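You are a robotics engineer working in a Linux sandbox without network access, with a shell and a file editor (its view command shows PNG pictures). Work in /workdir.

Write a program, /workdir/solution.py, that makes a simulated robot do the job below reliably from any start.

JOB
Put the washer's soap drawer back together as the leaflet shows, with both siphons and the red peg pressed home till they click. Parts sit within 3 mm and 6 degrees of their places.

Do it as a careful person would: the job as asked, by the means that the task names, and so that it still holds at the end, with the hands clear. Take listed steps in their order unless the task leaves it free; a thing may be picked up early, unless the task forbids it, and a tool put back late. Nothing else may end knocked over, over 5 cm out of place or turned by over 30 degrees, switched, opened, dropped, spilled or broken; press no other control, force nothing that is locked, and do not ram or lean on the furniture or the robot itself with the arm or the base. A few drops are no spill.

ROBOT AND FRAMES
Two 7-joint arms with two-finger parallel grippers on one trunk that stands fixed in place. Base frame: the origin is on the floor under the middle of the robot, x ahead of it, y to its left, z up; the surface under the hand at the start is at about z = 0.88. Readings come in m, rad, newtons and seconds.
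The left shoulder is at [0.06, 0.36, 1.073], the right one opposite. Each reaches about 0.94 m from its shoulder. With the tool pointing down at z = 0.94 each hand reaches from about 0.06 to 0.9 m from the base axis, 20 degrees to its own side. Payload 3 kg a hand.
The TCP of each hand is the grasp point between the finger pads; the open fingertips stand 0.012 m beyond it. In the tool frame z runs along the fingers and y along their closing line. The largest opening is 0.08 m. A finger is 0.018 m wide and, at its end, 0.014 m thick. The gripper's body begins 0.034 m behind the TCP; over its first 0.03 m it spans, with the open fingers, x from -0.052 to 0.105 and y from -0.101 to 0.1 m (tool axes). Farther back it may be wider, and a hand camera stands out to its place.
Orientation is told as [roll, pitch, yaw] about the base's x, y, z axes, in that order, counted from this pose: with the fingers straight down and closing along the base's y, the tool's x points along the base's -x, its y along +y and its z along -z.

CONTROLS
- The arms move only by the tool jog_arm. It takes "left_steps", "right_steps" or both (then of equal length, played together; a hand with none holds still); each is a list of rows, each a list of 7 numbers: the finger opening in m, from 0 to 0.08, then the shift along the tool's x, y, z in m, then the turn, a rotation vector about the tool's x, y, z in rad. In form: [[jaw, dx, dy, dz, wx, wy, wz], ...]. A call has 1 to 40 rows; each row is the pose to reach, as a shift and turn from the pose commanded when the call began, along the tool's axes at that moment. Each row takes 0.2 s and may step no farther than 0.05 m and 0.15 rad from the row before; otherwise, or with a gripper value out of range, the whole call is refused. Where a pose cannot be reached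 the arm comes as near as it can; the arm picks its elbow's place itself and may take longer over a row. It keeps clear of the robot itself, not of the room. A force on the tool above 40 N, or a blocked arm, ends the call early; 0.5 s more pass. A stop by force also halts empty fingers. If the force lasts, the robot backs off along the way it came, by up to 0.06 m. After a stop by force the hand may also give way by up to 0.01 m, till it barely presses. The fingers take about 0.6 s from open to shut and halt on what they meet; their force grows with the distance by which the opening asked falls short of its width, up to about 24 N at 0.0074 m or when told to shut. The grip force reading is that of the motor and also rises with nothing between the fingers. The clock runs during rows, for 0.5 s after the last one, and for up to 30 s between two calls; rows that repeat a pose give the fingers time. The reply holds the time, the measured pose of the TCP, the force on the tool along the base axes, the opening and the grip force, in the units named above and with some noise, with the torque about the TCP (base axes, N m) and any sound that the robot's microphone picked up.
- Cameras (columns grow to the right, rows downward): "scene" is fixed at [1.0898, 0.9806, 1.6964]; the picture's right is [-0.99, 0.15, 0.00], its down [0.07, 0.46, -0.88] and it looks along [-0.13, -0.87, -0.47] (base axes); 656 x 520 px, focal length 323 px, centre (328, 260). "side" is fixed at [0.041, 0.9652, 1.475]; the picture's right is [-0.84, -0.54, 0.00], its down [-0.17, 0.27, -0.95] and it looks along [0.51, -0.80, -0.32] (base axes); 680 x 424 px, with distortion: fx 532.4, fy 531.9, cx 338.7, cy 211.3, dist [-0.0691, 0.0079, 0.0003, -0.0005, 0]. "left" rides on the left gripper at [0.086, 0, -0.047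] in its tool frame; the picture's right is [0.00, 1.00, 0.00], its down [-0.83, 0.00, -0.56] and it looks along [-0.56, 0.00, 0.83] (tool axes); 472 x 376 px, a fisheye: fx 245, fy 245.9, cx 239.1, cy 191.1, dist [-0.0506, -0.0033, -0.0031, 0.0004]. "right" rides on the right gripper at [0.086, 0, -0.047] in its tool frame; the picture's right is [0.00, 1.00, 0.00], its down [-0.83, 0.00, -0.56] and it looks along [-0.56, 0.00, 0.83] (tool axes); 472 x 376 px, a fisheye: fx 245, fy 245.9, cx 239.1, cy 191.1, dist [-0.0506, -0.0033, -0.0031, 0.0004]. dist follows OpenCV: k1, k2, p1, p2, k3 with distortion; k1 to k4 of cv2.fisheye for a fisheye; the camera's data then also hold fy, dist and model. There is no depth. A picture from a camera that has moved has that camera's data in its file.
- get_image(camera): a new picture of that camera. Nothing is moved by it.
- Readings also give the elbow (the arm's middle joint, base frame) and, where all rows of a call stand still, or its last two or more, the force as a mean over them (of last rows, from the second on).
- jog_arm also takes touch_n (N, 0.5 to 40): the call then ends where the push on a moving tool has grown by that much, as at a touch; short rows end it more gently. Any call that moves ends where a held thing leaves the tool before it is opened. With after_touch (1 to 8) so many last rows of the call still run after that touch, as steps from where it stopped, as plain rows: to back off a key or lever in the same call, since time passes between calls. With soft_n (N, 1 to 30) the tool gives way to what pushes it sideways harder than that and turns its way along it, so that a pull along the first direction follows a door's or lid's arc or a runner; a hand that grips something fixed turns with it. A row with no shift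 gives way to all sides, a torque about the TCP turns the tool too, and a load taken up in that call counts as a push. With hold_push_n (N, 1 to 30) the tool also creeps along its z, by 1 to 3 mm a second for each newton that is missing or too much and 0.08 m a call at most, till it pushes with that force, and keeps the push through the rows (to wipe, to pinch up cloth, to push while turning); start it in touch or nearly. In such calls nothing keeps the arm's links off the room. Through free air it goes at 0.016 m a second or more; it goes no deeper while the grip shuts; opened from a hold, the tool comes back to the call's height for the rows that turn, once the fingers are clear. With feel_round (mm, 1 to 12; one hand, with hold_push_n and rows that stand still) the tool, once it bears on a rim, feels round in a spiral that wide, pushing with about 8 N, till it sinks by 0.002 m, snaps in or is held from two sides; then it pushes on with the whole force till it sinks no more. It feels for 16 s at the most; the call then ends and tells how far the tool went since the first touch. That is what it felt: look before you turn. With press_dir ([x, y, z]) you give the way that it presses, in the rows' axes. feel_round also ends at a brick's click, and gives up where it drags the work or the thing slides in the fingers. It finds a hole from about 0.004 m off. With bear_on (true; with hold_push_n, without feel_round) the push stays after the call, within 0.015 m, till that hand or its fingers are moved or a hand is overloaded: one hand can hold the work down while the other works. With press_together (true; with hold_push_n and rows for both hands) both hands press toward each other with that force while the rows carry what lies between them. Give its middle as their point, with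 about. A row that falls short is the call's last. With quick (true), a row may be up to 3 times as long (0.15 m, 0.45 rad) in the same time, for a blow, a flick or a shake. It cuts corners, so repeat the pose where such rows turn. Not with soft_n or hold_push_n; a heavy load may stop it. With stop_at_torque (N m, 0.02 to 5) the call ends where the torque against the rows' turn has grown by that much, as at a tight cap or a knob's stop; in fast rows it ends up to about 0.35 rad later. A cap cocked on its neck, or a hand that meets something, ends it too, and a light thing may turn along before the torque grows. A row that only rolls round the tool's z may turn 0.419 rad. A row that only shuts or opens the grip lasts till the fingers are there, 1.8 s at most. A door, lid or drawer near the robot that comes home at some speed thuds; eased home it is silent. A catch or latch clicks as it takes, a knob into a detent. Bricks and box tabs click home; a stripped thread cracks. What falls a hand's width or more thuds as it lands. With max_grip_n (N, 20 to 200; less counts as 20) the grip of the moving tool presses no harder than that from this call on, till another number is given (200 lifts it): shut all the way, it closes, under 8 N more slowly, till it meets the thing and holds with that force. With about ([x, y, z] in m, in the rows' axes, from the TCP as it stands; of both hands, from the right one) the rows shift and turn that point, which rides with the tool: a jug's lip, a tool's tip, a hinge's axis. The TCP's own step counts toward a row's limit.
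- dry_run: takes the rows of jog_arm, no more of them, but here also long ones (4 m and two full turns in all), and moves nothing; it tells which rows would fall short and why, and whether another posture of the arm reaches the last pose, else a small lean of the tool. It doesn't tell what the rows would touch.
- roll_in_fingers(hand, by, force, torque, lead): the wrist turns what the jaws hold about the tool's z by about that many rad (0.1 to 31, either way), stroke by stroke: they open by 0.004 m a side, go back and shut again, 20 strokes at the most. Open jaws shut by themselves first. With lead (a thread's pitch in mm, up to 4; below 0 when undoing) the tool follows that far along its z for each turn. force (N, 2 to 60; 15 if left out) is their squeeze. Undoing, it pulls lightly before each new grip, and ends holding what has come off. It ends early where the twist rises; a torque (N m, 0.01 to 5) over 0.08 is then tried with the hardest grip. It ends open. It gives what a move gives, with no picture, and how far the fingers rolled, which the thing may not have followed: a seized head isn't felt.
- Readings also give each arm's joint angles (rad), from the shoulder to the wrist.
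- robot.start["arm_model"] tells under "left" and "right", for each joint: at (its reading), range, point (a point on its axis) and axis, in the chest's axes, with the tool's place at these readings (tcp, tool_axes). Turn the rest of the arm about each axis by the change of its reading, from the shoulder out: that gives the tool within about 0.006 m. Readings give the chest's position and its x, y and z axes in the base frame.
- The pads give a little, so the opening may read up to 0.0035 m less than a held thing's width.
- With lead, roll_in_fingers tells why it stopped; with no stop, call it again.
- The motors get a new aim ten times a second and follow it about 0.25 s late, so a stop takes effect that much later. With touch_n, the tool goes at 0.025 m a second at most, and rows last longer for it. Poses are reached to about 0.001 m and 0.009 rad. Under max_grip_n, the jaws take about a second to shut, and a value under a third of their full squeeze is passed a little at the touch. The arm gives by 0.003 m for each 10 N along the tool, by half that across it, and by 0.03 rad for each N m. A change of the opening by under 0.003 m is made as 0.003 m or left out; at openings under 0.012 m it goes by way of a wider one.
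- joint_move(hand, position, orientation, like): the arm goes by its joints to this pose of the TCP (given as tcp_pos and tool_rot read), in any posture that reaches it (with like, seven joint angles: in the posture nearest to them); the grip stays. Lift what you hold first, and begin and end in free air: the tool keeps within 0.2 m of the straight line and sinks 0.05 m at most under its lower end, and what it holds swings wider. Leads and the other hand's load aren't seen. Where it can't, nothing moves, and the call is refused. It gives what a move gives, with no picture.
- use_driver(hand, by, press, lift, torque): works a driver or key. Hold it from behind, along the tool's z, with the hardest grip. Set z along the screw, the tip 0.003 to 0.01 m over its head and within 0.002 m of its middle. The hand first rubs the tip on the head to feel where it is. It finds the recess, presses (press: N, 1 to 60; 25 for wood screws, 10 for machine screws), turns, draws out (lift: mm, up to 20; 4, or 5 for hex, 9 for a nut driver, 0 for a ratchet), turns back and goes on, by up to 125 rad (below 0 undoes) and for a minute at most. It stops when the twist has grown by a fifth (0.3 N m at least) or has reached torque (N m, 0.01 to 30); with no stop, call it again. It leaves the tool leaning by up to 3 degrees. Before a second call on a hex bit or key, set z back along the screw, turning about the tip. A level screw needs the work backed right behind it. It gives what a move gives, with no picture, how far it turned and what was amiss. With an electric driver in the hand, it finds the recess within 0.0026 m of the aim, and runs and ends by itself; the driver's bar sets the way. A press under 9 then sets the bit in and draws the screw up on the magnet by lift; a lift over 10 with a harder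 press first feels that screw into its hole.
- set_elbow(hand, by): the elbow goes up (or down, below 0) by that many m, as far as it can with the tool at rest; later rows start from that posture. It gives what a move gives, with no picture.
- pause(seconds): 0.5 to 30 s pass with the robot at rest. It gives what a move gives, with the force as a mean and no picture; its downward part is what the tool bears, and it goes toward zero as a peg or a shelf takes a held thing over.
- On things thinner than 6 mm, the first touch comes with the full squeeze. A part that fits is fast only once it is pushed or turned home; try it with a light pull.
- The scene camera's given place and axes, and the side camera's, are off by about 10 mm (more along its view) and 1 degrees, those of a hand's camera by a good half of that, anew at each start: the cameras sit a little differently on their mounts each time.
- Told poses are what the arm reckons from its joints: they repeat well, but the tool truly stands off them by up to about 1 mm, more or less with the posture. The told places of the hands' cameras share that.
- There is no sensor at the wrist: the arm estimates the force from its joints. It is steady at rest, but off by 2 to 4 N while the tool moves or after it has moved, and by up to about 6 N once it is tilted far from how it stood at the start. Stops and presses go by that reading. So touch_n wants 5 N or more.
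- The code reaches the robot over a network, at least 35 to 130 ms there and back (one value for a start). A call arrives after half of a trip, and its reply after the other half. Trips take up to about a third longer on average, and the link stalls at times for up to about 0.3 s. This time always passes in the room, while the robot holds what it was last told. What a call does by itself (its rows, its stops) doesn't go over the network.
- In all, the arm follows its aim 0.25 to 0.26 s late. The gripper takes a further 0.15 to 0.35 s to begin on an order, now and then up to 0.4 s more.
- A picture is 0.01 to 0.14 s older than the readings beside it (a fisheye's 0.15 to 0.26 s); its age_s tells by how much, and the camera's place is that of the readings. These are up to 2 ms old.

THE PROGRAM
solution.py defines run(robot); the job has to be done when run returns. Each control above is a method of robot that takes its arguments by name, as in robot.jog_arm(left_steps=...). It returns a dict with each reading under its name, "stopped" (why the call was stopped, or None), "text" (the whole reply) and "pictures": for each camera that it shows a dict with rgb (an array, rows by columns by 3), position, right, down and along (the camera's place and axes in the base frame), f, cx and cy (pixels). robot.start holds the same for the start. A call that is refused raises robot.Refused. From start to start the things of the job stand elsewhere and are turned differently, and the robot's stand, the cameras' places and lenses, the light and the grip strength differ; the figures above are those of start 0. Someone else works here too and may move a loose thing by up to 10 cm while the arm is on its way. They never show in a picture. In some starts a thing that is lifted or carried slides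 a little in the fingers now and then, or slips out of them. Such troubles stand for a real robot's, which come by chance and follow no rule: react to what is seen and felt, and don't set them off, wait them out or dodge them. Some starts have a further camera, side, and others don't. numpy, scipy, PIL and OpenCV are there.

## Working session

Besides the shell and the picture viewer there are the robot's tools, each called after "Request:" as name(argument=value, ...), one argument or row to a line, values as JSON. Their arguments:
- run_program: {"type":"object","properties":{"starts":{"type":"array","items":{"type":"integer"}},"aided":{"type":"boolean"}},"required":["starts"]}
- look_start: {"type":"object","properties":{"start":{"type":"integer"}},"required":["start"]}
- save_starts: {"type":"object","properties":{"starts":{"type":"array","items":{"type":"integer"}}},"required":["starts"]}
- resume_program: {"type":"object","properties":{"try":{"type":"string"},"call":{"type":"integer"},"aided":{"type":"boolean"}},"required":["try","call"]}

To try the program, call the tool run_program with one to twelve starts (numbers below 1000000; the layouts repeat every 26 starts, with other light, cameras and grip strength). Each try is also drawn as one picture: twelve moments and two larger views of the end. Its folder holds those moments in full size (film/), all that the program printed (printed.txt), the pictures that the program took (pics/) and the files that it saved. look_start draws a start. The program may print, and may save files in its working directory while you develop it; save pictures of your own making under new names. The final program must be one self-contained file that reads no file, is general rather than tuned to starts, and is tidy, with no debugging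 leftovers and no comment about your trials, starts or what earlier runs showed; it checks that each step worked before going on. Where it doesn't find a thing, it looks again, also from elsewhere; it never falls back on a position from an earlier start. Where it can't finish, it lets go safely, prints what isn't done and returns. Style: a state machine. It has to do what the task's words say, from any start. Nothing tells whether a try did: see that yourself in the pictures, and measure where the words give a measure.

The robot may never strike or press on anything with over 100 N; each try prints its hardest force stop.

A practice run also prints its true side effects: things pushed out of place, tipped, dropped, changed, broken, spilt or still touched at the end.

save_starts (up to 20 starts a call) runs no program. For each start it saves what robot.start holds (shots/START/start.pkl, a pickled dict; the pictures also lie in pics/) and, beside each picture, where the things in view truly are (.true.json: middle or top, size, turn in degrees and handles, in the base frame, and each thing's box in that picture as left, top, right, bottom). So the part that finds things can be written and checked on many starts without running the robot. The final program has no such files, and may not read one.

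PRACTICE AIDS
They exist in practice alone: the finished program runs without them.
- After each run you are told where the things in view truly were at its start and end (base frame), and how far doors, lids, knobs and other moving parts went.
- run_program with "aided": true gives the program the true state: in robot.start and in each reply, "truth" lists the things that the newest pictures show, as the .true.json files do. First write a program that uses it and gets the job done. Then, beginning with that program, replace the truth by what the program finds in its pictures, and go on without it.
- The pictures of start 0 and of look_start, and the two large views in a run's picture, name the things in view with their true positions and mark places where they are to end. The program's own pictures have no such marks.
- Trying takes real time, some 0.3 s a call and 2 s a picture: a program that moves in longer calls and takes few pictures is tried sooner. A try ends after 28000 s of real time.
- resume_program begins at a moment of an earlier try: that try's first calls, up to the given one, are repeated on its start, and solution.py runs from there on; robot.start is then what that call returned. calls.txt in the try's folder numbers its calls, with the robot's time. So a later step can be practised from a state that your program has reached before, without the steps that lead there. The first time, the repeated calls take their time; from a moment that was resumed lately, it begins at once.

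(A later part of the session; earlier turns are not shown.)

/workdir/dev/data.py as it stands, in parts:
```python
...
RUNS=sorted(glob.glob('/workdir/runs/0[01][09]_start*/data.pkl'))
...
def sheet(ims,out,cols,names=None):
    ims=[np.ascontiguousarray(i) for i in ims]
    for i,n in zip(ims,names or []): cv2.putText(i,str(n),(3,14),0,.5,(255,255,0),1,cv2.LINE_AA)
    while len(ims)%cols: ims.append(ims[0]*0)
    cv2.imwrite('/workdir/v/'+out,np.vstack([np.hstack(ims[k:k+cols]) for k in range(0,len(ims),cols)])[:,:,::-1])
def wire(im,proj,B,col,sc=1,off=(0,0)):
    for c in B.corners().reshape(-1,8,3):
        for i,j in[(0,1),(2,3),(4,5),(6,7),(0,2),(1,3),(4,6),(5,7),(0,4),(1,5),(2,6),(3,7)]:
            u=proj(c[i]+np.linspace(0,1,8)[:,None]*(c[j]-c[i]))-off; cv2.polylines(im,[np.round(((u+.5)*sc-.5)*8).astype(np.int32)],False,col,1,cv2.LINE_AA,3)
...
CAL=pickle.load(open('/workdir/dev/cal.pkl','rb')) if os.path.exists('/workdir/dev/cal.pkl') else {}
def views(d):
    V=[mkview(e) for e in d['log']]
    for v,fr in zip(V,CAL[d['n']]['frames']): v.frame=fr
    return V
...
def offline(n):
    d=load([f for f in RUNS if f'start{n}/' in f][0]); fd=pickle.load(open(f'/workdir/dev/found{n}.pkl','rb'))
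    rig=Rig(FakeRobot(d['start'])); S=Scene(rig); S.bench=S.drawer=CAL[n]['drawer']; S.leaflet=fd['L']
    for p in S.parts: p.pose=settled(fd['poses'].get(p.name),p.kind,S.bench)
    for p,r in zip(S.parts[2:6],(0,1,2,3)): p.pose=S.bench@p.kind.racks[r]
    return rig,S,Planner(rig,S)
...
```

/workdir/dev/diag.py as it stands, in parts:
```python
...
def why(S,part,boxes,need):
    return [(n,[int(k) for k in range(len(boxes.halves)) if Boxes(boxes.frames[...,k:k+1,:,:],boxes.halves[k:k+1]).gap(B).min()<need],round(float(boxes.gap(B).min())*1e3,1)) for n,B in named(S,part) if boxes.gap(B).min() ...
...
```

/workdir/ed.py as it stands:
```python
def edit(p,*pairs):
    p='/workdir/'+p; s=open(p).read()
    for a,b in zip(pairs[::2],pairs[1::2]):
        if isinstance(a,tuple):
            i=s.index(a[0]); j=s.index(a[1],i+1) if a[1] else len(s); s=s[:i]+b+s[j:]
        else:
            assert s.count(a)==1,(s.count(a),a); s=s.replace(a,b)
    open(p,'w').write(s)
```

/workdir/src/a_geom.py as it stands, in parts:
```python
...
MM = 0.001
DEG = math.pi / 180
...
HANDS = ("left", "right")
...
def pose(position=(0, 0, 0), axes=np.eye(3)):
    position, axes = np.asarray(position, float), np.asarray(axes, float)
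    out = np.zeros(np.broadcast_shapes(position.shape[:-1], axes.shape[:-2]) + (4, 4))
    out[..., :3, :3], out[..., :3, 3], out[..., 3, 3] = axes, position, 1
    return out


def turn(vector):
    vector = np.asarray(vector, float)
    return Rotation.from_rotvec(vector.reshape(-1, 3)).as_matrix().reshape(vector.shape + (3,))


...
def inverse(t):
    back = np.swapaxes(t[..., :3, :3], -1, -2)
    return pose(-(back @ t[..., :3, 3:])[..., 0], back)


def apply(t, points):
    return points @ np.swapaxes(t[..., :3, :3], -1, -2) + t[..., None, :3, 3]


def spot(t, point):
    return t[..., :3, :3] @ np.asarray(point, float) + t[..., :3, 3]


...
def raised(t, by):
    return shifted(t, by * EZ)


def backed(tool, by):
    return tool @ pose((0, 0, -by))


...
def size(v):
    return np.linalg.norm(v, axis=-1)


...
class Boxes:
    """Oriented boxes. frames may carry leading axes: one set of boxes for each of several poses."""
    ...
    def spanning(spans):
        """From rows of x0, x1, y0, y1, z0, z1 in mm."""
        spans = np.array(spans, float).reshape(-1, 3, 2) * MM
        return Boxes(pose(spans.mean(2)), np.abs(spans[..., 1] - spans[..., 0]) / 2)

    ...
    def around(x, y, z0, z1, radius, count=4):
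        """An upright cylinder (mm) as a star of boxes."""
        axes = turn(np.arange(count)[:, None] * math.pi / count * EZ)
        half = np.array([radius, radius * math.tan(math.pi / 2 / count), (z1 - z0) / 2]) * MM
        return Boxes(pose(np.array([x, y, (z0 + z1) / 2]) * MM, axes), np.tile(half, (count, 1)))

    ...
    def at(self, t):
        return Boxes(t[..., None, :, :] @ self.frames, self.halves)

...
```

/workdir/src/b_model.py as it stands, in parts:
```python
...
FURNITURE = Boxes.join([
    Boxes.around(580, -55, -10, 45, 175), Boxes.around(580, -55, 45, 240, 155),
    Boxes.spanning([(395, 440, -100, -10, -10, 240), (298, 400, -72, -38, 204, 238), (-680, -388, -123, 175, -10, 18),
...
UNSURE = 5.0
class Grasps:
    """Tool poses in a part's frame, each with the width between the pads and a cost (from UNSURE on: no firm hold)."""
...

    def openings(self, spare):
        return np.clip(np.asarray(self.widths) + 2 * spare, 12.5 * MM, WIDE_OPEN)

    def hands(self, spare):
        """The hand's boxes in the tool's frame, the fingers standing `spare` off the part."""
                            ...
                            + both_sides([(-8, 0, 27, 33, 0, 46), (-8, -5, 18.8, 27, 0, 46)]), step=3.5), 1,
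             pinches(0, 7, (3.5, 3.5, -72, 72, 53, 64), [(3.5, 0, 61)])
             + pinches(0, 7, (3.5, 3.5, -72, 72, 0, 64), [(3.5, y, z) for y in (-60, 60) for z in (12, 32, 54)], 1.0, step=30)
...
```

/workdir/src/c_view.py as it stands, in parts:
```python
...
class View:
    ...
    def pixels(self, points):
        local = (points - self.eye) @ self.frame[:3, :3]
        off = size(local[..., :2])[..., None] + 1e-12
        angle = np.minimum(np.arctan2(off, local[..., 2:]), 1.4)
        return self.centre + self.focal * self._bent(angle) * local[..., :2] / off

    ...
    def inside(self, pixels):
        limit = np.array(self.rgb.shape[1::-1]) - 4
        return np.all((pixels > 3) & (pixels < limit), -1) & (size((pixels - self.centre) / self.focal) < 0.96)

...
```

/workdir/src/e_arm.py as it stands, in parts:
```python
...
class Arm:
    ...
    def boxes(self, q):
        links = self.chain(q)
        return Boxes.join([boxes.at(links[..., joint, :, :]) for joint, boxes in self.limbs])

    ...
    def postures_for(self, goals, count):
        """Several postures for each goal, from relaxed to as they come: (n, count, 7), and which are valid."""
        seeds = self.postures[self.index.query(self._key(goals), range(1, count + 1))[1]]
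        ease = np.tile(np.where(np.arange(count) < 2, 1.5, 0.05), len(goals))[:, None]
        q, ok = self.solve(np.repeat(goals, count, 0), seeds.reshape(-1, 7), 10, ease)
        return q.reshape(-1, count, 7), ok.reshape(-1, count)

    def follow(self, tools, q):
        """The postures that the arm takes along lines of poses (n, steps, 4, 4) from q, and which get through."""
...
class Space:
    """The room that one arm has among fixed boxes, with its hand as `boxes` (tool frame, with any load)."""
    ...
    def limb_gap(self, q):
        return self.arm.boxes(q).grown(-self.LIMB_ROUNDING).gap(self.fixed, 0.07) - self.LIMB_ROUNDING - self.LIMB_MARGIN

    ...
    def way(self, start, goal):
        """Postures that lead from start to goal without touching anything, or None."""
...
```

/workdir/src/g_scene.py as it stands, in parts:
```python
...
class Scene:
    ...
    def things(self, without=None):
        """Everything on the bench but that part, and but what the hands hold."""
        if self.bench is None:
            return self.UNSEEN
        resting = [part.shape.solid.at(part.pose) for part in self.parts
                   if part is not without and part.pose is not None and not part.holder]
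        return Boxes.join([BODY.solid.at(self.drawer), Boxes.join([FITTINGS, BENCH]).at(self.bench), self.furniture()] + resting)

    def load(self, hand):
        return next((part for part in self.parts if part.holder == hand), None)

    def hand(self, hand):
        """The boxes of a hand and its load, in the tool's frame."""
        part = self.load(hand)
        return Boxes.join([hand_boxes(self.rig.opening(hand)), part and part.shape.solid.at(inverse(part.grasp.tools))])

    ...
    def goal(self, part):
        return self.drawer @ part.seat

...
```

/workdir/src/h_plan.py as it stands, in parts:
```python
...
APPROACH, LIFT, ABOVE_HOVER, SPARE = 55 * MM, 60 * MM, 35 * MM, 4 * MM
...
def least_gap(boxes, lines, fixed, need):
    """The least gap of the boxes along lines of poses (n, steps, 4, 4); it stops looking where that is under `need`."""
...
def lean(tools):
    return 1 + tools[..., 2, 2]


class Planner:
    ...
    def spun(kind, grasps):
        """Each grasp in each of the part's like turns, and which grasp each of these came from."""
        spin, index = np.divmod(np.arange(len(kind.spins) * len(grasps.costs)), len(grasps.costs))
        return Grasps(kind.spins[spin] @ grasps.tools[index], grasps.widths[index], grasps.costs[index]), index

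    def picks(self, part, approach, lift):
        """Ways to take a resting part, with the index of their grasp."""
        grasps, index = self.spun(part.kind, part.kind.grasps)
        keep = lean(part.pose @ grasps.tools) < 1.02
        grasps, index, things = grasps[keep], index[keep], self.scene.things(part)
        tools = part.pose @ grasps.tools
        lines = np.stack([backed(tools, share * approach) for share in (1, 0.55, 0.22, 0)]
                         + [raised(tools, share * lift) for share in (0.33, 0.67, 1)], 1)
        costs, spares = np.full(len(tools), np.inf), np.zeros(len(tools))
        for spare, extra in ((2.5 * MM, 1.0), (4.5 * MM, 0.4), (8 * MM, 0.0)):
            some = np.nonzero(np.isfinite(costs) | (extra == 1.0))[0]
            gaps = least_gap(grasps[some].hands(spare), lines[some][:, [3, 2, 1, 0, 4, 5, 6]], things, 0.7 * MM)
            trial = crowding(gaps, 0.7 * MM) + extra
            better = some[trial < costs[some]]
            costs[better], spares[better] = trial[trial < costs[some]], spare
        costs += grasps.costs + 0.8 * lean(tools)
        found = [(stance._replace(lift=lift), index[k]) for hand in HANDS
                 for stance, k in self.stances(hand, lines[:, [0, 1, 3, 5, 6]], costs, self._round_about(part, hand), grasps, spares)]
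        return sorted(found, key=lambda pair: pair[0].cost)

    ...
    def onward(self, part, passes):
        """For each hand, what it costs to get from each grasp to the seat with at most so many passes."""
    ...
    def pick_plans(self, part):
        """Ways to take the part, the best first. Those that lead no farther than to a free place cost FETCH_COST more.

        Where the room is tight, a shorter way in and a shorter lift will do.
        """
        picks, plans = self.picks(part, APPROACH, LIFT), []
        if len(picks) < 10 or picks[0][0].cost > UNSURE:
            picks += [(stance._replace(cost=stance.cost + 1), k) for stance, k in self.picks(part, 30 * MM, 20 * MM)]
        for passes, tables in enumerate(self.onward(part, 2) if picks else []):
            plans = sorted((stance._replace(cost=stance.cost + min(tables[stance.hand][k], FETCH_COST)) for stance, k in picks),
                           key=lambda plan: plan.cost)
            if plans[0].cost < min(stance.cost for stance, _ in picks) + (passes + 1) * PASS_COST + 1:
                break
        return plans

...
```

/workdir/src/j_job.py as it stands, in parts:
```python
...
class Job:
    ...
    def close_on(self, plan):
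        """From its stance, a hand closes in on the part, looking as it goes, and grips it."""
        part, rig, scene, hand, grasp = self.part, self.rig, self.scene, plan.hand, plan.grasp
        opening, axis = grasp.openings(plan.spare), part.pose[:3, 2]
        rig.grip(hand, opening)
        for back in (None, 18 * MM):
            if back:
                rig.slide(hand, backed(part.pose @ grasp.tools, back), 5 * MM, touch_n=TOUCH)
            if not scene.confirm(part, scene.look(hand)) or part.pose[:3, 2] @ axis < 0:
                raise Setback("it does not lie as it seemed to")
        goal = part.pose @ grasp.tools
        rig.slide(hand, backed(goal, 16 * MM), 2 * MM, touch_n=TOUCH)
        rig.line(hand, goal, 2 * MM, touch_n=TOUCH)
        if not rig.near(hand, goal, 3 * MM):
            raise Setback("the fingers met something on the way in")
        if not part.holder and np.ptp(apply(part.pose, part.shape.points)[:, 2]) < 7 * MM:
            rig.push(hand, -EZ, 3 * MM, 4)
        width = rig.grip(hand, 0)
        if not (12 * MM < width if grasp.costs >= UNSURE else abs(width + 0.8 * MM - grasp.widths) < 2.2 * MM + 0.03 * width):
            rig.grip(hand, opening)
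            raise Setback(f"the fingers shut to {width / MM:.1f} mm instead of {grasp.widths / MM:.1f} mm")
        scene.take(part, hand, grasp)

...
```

View /workdir/v/a.png

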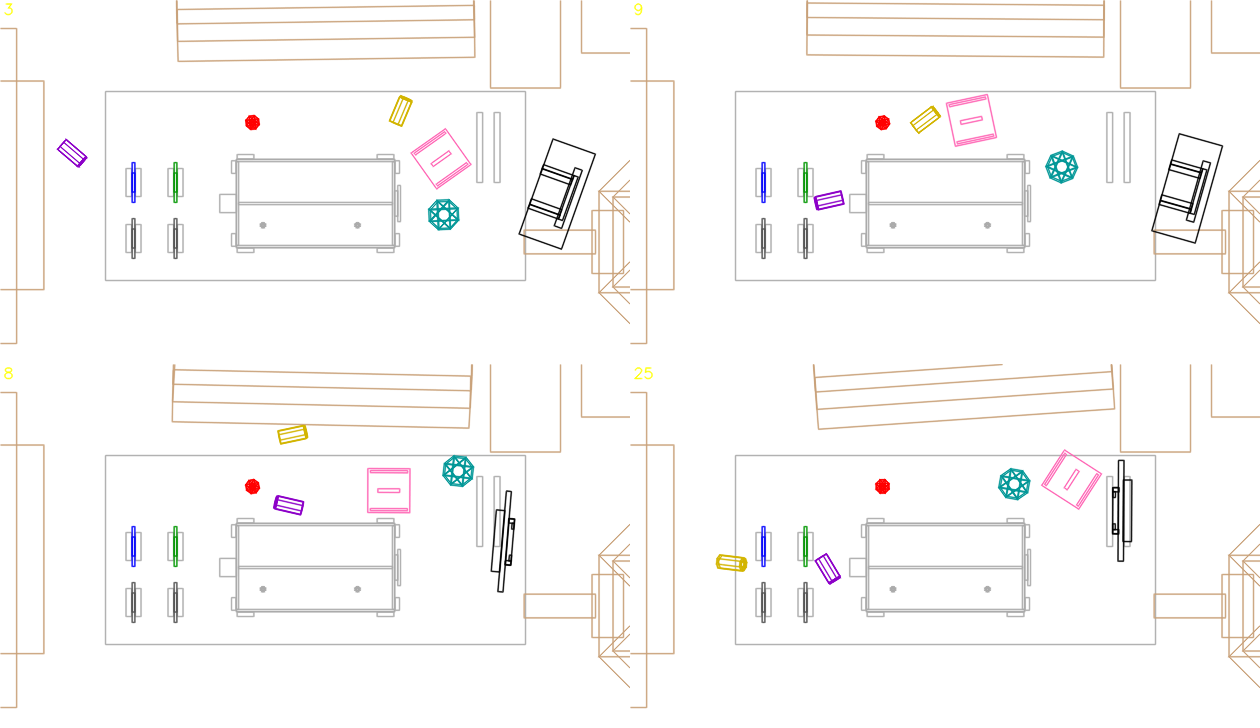

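```bash
cd /workdir/dev && cat > t_d2.py <<'EOF'
exec(open('diag.py').read().split("if __name__")[0])
for n in (3,9):
    rig,S,PL=offline(n)
    for p in S.parts[:9]: p.pose=S.goal(p)
    part=S.parts[9]; G,index=PL.spun(part.kind,part.kind.grasps); T=part.pose@G.tools; keep=lean(T)<1.02; G=G[keep]; T=T[keep]
    lines=np.stack([backed(T,b) for b in (30*MM,16*MM,7*MM,0)]+[raised(T,u) for u in (7*MM,13*MM,20*MM)],1)
    g=least_gap(G.hands(2.5*MM),lines,S.things(part),-1)
    c=apply(inverse(S.bench)@part.pose,np.array([(7,y,z) for y in(-72,72) for z in (0,64)])*MM)*1e3; print(n,c.round(0).tolist())
    for k in [k for k in np.argsort(-g) if abs(G.widths[k]-.066)>1e-4][:7]:
        print('  gap %.1f lean %.0f w%.0f'%(g[k]*1e3,math.acos(1-lean(T[k]))/DEG,G.widths[k]*1e3),G.tools[k,:3,3]*1e3,why(S,part,G[k].hands(2.5*MM).at(lines[k]),.7*MM))
EOF
python t_d2.py; cat fw.py; ls ../shots/3/pics ../shots/9/pics
```

```text
3 [[291.0, -44.0, 1.0], [351.0, -65.0, 4.0], [340.0, 92.0, 0.0], [400.0, 70.0, 4.0]]
  gap -7.2 lean 30 w64 [-4.29 59.5  32.  ] [('furn3', [6], -7.2), ('furn7', [6, 7, 8], -5.3)]
  gap -7.2 lean 30 w64 [-4.29 59.5  32.  ] [('furn3', [6], -7.2), ('furn7', [6, 7, 8], -5.3)]
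  gap -9.8 lean 30 w64 [-1.7 58.  32. ] [('furn3', [6, 7], -9.8), ('furn7', [6, 7, 8], -6.1)]
  gap -9.8 lean 30 w64 [-1.7 58.  32. ] [('bench', [12], 0.6), ('furn3', [6, 7], -9.8), ('furn7', [6, 7, 8], -6.1)]
  gap -12.4 lean 15 w64 [-5.19 57.33 32.  ] [('furn7', [6, 7, 8], -12.4)]
  gap -12.4 lean 15 w64 [-5.19 57.33 32.  ] [('furn7', [6, 7, 8], -12.4)]
  gap -12.6 lean 30 w64 [-4.29 42.5  32.  ] [('furn3', [6], -7.5), ('furn7', [6, 7, 8], -12.6)]
9 [[295.0, -39.0, 1.0], [357.0, -56.0, 4.0], [334.0, 100.0, 1.0], [396.0, 82.0, 4.0]]
  gap -1.6 lean 15 w64 [-5.19 57.33 32.  ] [('furn7', [7, 8], -1.6)]
  gap -1.6 lean 15 w64 [-5.19 57.33 32.  ] [('furn7', [7, 8], -1.6)]
  gap -2.1 lean 15 w64 [-2.3  56.55 32.  ] [('furn3', [6], -0.7), ('furn7', [6, 7, 8], -2.1)]
  gap -2.1 lean 15 w64 [-2.3  56.55 32.  ] [('furn3', [6], -0.7), ('furn7', [6, 7, 8], -2.1)]
  gap -2.1 lean 30 w64 [-4.29 59.5  32.  ] [('furn3', [6], -2.1)]
  gap -3.7 lean 30 w64 [-4.29 59.5  32.  ] [('furn3', [6], -2.1), ('furn15', [12], -3.7)]
  gap -4.4 lean 30 w64 [-1.7 58.  32. ] [('furn3', [6], -4.4)]
"""fw.py n x,y,z(mm, bench frame) count: survey pictures nearest to a point with the furniture's wire frame"""
exec(open('/workdir/dev/data.py').read())
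n=int(sys.argv[1]); d=load([f for f in RUNS if f'start{n}/' in f][0]); V=views(d); rig,S,PL=offline(n); P=spot(S.bench,np.array(eval(sys.argv[2]))*MM)
V=[v for v in V if v.inside(v.pixels(P))]; V.sort(key=lambda v:size(v.pixels(P)-v.centre)+300*size(v.eye-P)); ims=[]
for v in V[:int(sys.argv[3])]:
    im=cv2.resize(v.rgb,None,fx=1.5,fy=1.5,interpolation=cv2.INTER_CUBIC); F=S.furniture(); keep=F.distance(P[None])[0]<.25
    wire(im,v.pixels,Boxes(F.frames[keep],F.halves[keep]),(255,0,255),1.5); ims.append(im[:,:])
sheet(ims,'a.png',2)
../shots/3/pics:
000_left.json
000_left.png
000_left.true.json
000_right.json
000_right.png
000_right.true.json
000_scene.json
000_scene.png
000_scene.true.json
000_side.json
000_side.png
000_side.true.json

../shots/9/pics:
000_left.json
000_left.png
000_left.true.json
000_right.json
000_right.png
000_right.true.json
000_scene.json
000_scene.png
000_scene.true.json
000_side.json
000_side.png
000_side.true.json
```

```bash
cd /workdir/dev && python fw.py 3 "(420,-20,80)" 2; python - <<'EOF'
import json,glob
seen={}
for f in glob.glob('/workdir/shots/3/pics/*.true.json'):
    for t in json.load(open(f))['things']: seen[t['name']]={k:v for k,v in t.items() if k not in('box','name')}
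for k,v in seen.items():
    if not any(w in k for w in('siphon','divider','sieve','gate','beaker','cover','peg')): print(k,v)
EOF
```

```text
drawer front {'centre': [0.668, -0.345, 0.893], 'size': [0.027, 0.144, 0.064], 'yaw': -109.0, 'tilt': 86, 'foot_top_z': [0.877, 0.908]}
crank washer crank {'centre': [0.6, -0.36, 1.099], 'handles': [[0.6, -0.345, 1.11]], 'moves': 'turns', 'axis': [0.0, 1.0, 0.0], 'pivot': [0.6, -0.39, 1.04], 'now': -0.0, 'shut_open': [0.0, 360.0]}
wringer top roller {'centre': [0.68, 0.52, 1.079], 'moves': 'turns', 'axis': [1.0, 0.0, 0.0], 'pivot': [0.68, 0.52, 1.079], 'now': -0.0, 'shut_open': [0.0, 360.0]}
wringer crank {'centre': [0.696, 0.52, 1.025], 'handles': [[0.945, 0.52, 1.12]], 'moves': 'turns', 'axis': [1.0, 0.0, 0.0], 'pivot': [0.68, 0.52, 1.02], 'now': 0.0, 'shut_open': [0.0, 360.0]}
dispenser body {'centre': [0.655, 0.008, 0.912], 'size': [0.258, 0.126, 0.046], 'yaw': -90.0, 'tilt': 0, 'foot_top_z': [0.889, 0.935]}
drawer board {'centre': [0.68, 0.0, 0.891], 'size': [0.6, 0.27, 0.023], 'yaw': -90.0, 'tilt': 0, 'foot_top_z': [0.88, 0.903]}
```

View /workdir/v/a.png

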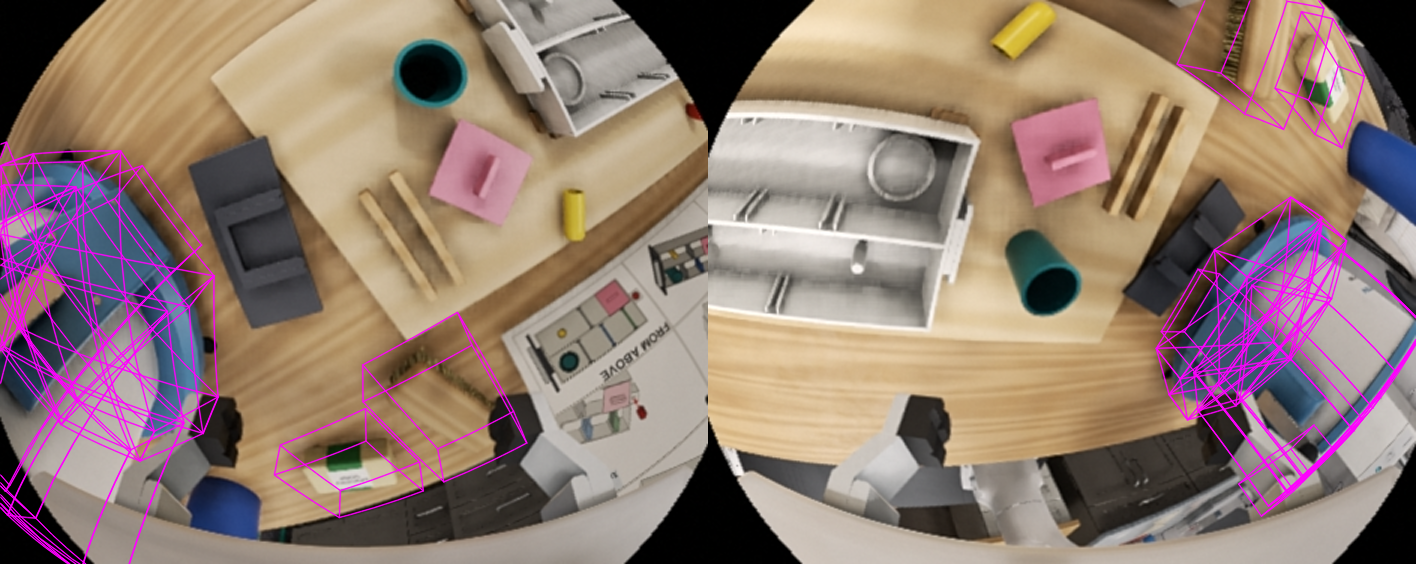

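```bash
cd /workdir/dev && cat > wash.py <<'EOF'
exec(open('/workdir/dev/data.py').read())
C=[]
for n in (3,9,4,10,16,22,5,25):
    d=load([f for f in RUNS if f'start{n}/' in f][0]); V=views(d); TB=CAL[n]['drawer']; P=spot(TB,np.array((440,-20,100))*MM)
    for v in V:
        if v.inside(v.pixels(P)): C.append((size(v.pixels(P)-v.centre),n,v,TB,P))
C.sort(key=lambda c:c[0]); ims=[]; eyes=[]
for _,n,v,TB,P in C:
    e=spot(inverse(TB),v.eye)
    if any(size(e-x)<.1 for x in eyes): continue
    eyes.append(e); im=cv2.resize(v.rgb,None,fx=1.3,fy=1.3,interpolation=cv2.INTER_CUBIC); a=np.linspace(0,2*np.pi,90)
    for r,z,col in eval(sys.argv[1]):
        u=v.pixels(apply(TB,np.stack([580+r*np.cos(a),-60+r*np.sin(a),z+0*a],1)*MM)); cv2.polylines(im,[np.round(((u+.5)*1.3-.5)*8).astype(np.int32)],False,col,1,cv2.LINE_AA,3)
    wire(im,v.pixels,Boxes.spanning(eval(sys.argv[2])).at(TB),(255,0,255),1.3); ims.append(im); print(n,(e*1e3).round())
    if len(ims)==4: break
sheet(ims,'a.png',2)
EOF
python wash.py "[(170,-9,(255,0,0)),(170,30,(255,0,0)),(148,45,(0,255,0)),(148,230,(0,255,0))]" "[(395, 440, -100, -10, -10, 240), (298, 400, -72, -38, 204, 238)]"
```

```text
25 [ 203. -240.  417.]
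10 [-401.   38.  237.]
10 [-133.   -8.  260.]
3 [ 68.  94. 229.]
```

View /workdir/v/a.png

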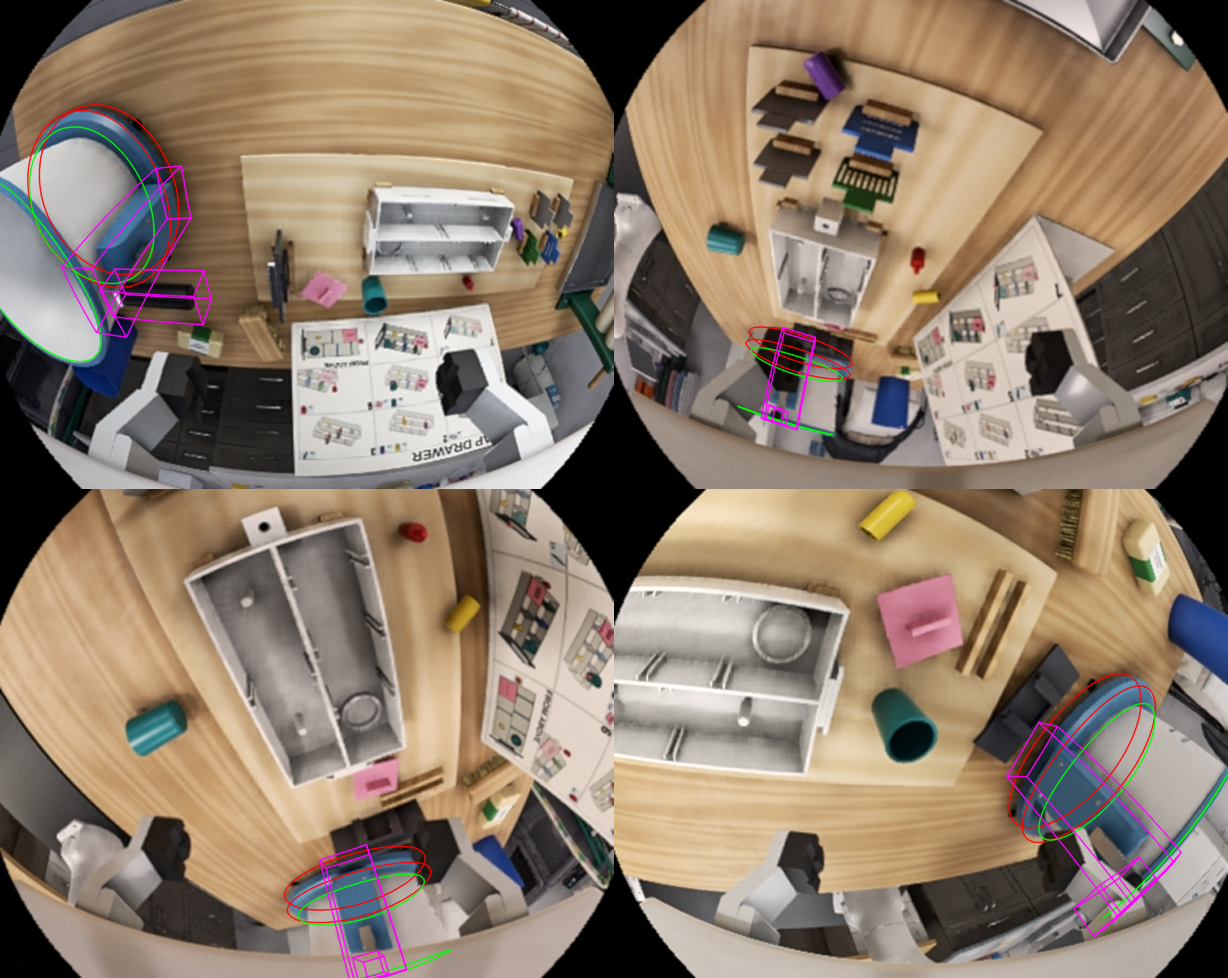

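```bash
cd /workdir && python - <<'EOF'
from ed import edit
edit('src/b_model.py','Boxes.around(580, -55, -10, 45, 175), Boxes.around(580, -55, 45, 240, 155),','Boxes.around(580, -60, -10, 35, 170, 6), Boxes.around(580, -60, 35, 240, 150, 6),',
'(395, 440, -100, -10, -10, 240), (298, 400, -72, -38, 204, 238)','(398, 440, -100, -20, -10, 240), (298, 400, -75, -45, 204, 238)')
EOF
cd dev; python t_d2.py | cut -c1-200; cat > t_p1.py <<'EOF'
exec(open('data.py').read())
for a in sys.argv[1:]:
    n,i=map(int,a.split(':')); rig,S,PL=offline(n)
    for p in S.parts[:i]: p.pose=S.goal(p)
    p=S.parts[i]; pl=PL.pick_plans(p)
    print(a,len(pl),[(b.hand[0],round(b.cost,1),round(math.acos(1-lean(b.tool))/DEG),round(b.grasp.widths*1e3),(b.grasp.tools[:3,3]*1e3).round().tolist(),b.lift) for b in pl[:3]])
EOF
python t_p1.py 3:9 9:9 25:9 4:9
```

```text
3 [[291.0, -44.0, 1.0], [351.0, -65.0, 4.0], [340.0, 92.0, 0.0], [400.0, 70.0, 4.0]]
  gap 2.0 lean 30 w64 [-4.29 59.5  32.  ] []
  gap 2.0 lean 30 w64 [-4.29 59.5  32.  ] []
  gap 0.4 lean 30 w64 [-1.7 58.  32. ] [('furn4', [6], 0.4)]
  gap 0.4 lean 30 w64 [-1.7 58.  32. ] [('bench', [12], 0.6), ('furn4', [6], 0.4)]
  gap -1.0 lean 15 w64 [-5.19 57.33 32.  ] [('furn11', [7, 8], -1.0)]
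  gap -1.0 lean 15 w64 [-5.19 57.33 32.  ] [('furn11', [7, 8], -1.0)]
  gap -1.1 lean 30 w64 [-4.29 42.5  32.  ] [('furn11', [6, 7], -1.1)]
9 [[295.0, -39.0, 1.0], [357.0, -56.0, 4.0], [334.0, 100.0, 1.0], [396.0, 82.0, 4.0]]
  gap 6.8 lean 15 w64 [-5.19 57.33 32.  ] []
  gap 6.8 lean 15 w64 [-5.19 57.33 32.  ] []
  gap 6.1 lean 30 w64 [-4.29 59.5  32.  ] []
  gap 5.1 lean 15 w64 [-2.3  56.55 32.  ] []
  gap 5.1 lean 15 w64 [-2.3  56.55 32.  ] []
  gap 3.5 lean 30 w64 [-1.7 58.  32. ] []
  gap 3.3 lean 30 w64 [-4.29 42.5  32.  ] []
3:9 0 []
9:9 14 [('r', np.float64(7.8), 15, 64, [-2.0, 57.0, 32.0], 0.06), ('r', np.float64(7.9), 15, 64, [-2.0, 57.0, 32.0], 0.06), ('r', np.float64(8.2), 15, 64, [2.0, 56.0, 32.0], 0.06)]
25:9 10 [('l', np.float64(9.4), 90, 7, [4.0, -62.0, 54.0], 0.06), ('l', np.float64(9.5), 60, 7, [4.0, -62.0, 33.0], 0.06), ('l', np.float64(9.7), 90, 7, [4.0, -66.0, 54.0], 0.06)]
4:9 10 [('r', np.float64(8.7), 15, 10, [22.0, -2.0, 48.0], 0.06), ('r', np.float64(9.0), 2, 10, [22.0, -32.0, 48.0], 0.06), ('r', np.float64(9.1), 2, 10, [22.0, -32.0, 48.0], 0.06)]
```

```bash
cd /workdir/dev && cat > t_d3.py <<'EOF'
exec(open('diag.py').read().split("if __name__")[0])
n,idx=25,9
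rig,S,PL=offline(n)
for p in S.parts[:idx]: p.pose=S.goal(p)
part=S.parts[idx]; G,index=PL.spun(part.kind,part.kind.grasps); T=part.pose@G.tools; keep=(lean(T)<.3)&(G.widths<.008)&(np.abs(G.tools[:,1,3])<.02); G=G[keep]; T=T[keep]
lines=np.stack([backed(T,b) for b in (APPROACH,30*MM,12*MM,0)]+[raised(T,u) for u in (20*MM,40*MM,LIFT)],1)
g=least_gap(G.hands(2.5*MM),lines,S.things(part),-1)
for k in range(0,len(g),2):
    s='gap %.1f lean %.0f camy %.1f'%(g[k]*1e3,math.acos(1-lean(T[k]))/DEG,(inverse(S.bench)@T[k])[1,0])+str(why(S,part,G[k].hands(2.5*MM).at(lines[k]),.7*MM))
    for h in HANDS:
        arm=rig.arms[h]; q,v=arm.postures_for(lines[k:k+1,0],12); i=np.nonzero(v)[0]
        if not v.any(): s+=f' {h[0]} no IK'; continue
        path,th=arm.follow(lines[k:k+1][i][:,[0,1,3,5,6]],q[v])
        if not th.any(): s+=f' {h[0]} no follow'; continue
        lg=Space(arm,None,S.things(part)).limb_gap(path[th]).min(1); b=lg.argmax()
        s+=f' {h[0]} limbgap %.1f'%(lg.max()*1e3)+str(why(S,part,arm.boxes(path[th][b]),7*MM))
    print(s)
EOF
python t_d3.py | cut -c1-200; python fw.py 25 "(300,150,60)" 2
```

```text
gap 12.0 lean 15 camy 1.0[] l no IK r no IK
gap 12.0 lean 1 camy 1.0[] l no IK r limbgap -8.1[('furn13', [5], -2.3)]
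gap 12.0 lean 1 camy -1.0[] l no IK r limbgap -2.0[('furn13', [5], 3.5)]
gap 12.0 lean 15 camy 1.0[] l no IK r limbgap -6.1[('furn13', [5], -1.5)]
```

```bash
cd /workdir && python - <<'EOF'
from ed import edit
edit('src/b_model.py','[(3.5, 0, 61)])','[(3.5, y, 61) for y in (-25, 0, 25)])',
'''    def openings(self, spare):
''','''    def askew(self):
        """The same grasps a little aslant: the part rights itself between the closing pads, in no certain way."""
        slants = pose(axes=turn(np.array([(x, 0, z) for x in (-1, 0, 1) for z in (-1, 0, 1) if x or z]) * 8 * DEG))
        firm = self[self.costs < UNSURE]
        return Grasps((firm.tools[:, None] @ slants).reshape(-1, 4, 4), np.repeat(firm.widths + 3 * MM, len(slants)),
                      np.repeat(firm.costs + UNSURE, len(slants)))

    def openings(self, spare):
''')
edit('src/h_plan.py','''    def picks(self, part, approach, lift):
        """Ways to take a resting part, with the index of their grasp."""
        grasps, index = self.spun(part.kind, part.kind.grasps)
''','''    def picks(self, part, grasps, approach, lift):
        """Ways to take a resting part with these grasps, with the index of their grasp."""
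        grasps, index = self.spun(part.kind, grasps)
''',
('        picks, plans = self.picks(part, APPROACH, LIFT), []','            plans = sorted('),
'''        grasps, tight = part.kind.grasps, (30 * MM, 20 * MM)
        picks, plans = self.picks(part, grasps, APPROACH, LIFT), []
        if len(picks) < 10 or picks[0][0].cost > UNSURE:
            picks += [(stance._replace(cost=stance.cost + 1), k) for stance, k in self.picks(part, grasps, *tight)]
        if not picks:
            return [stance for stance, _ in self.picks(part, grasps.askew(), *tight)]
        for passes, tables in enumerate(self.onward(part, 2)):
''')
edit('src/j_job.py','''        if not (12 * MM < width if grasp.costs >= UNSURE else abs(width + 0.8 * MM - grasp.widths) < 2.2 * MM + 0.03 * width):
''','''        if not (width > 0.3 * grasp.widths if grasp.costs >= UNSURE else abs(width + 0.8 * MM - grasp.widths) < 2.2 * MM + 0.03 * width):
''')
EOF
cd dev; time python t_p1.py 3:9 25:9 8:1 | sed 's/np.float64//g'; cd ..; python build.py dev/h_short.py; cat lg.sh at.sh
```

```text
3:9 14 [('r', (8.0), 18, 67, [-5.0, 57.0, 32.0], 0.02), ('r', (8.1), 18, 67, [-5.0, 40.0, 32.0], 0.02), ('r', (8.2), 18, 67, [-5.0, 40.0, 32.0], 0.02)]
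25:9 18 [('r', (2.0), 1, 7, [4.0, 25.0, 67.0], 0.06), ('r', (2.1), 1, 7, [4.0, 25.0, 67.0], 0.06), ('r', (2.6), 15, 7, [4.0, -23.0, 70.0], 0.06)]
8:1 0 []
2290 lines
#!/bin/bash
# lg.sh run from to : condensed log
awk -v a=$2 -v b=$3 '{n=substr($1,2)+0} n>=a&&n<=b' runs/$1/log.txt | sed -E 's/\{"(left|right) joints allow[^]]*\](, )?//; s/ +/ /g; s/\[ /[/g; s/ \]/]/g; s/\{.touch_n.: ([0-9]+)\}/T\1/; s/the commanded pose.*//; s/ clock.*//; s/-0\. /0 /g; s/\. / /g; s/\.\]/]/g; s/ \}$//; s/stopped in row ([0-9]+) \((left|right) hand\): the force on the tool changed by as much as was asked/TOUCH@\1/; s/\{.stops so far[^}]*\}//' | grep -vE "${4:-^$}" | cut -c1-170
#!/bin/bash
# at.sh run pattern nth before after [exclude]
c=$(grep -E "$2" runs/$1/log.txt | sed -n ${3}p | sed -E 's/^\[([0-9]+)\].*/\1/'); ./lg.sh $1 $((c-$4)) $((c+$5)) "${6:-look|joint_move None}"
real	0m20.496s
user	0m18.663s
sys	0m1.031s
```

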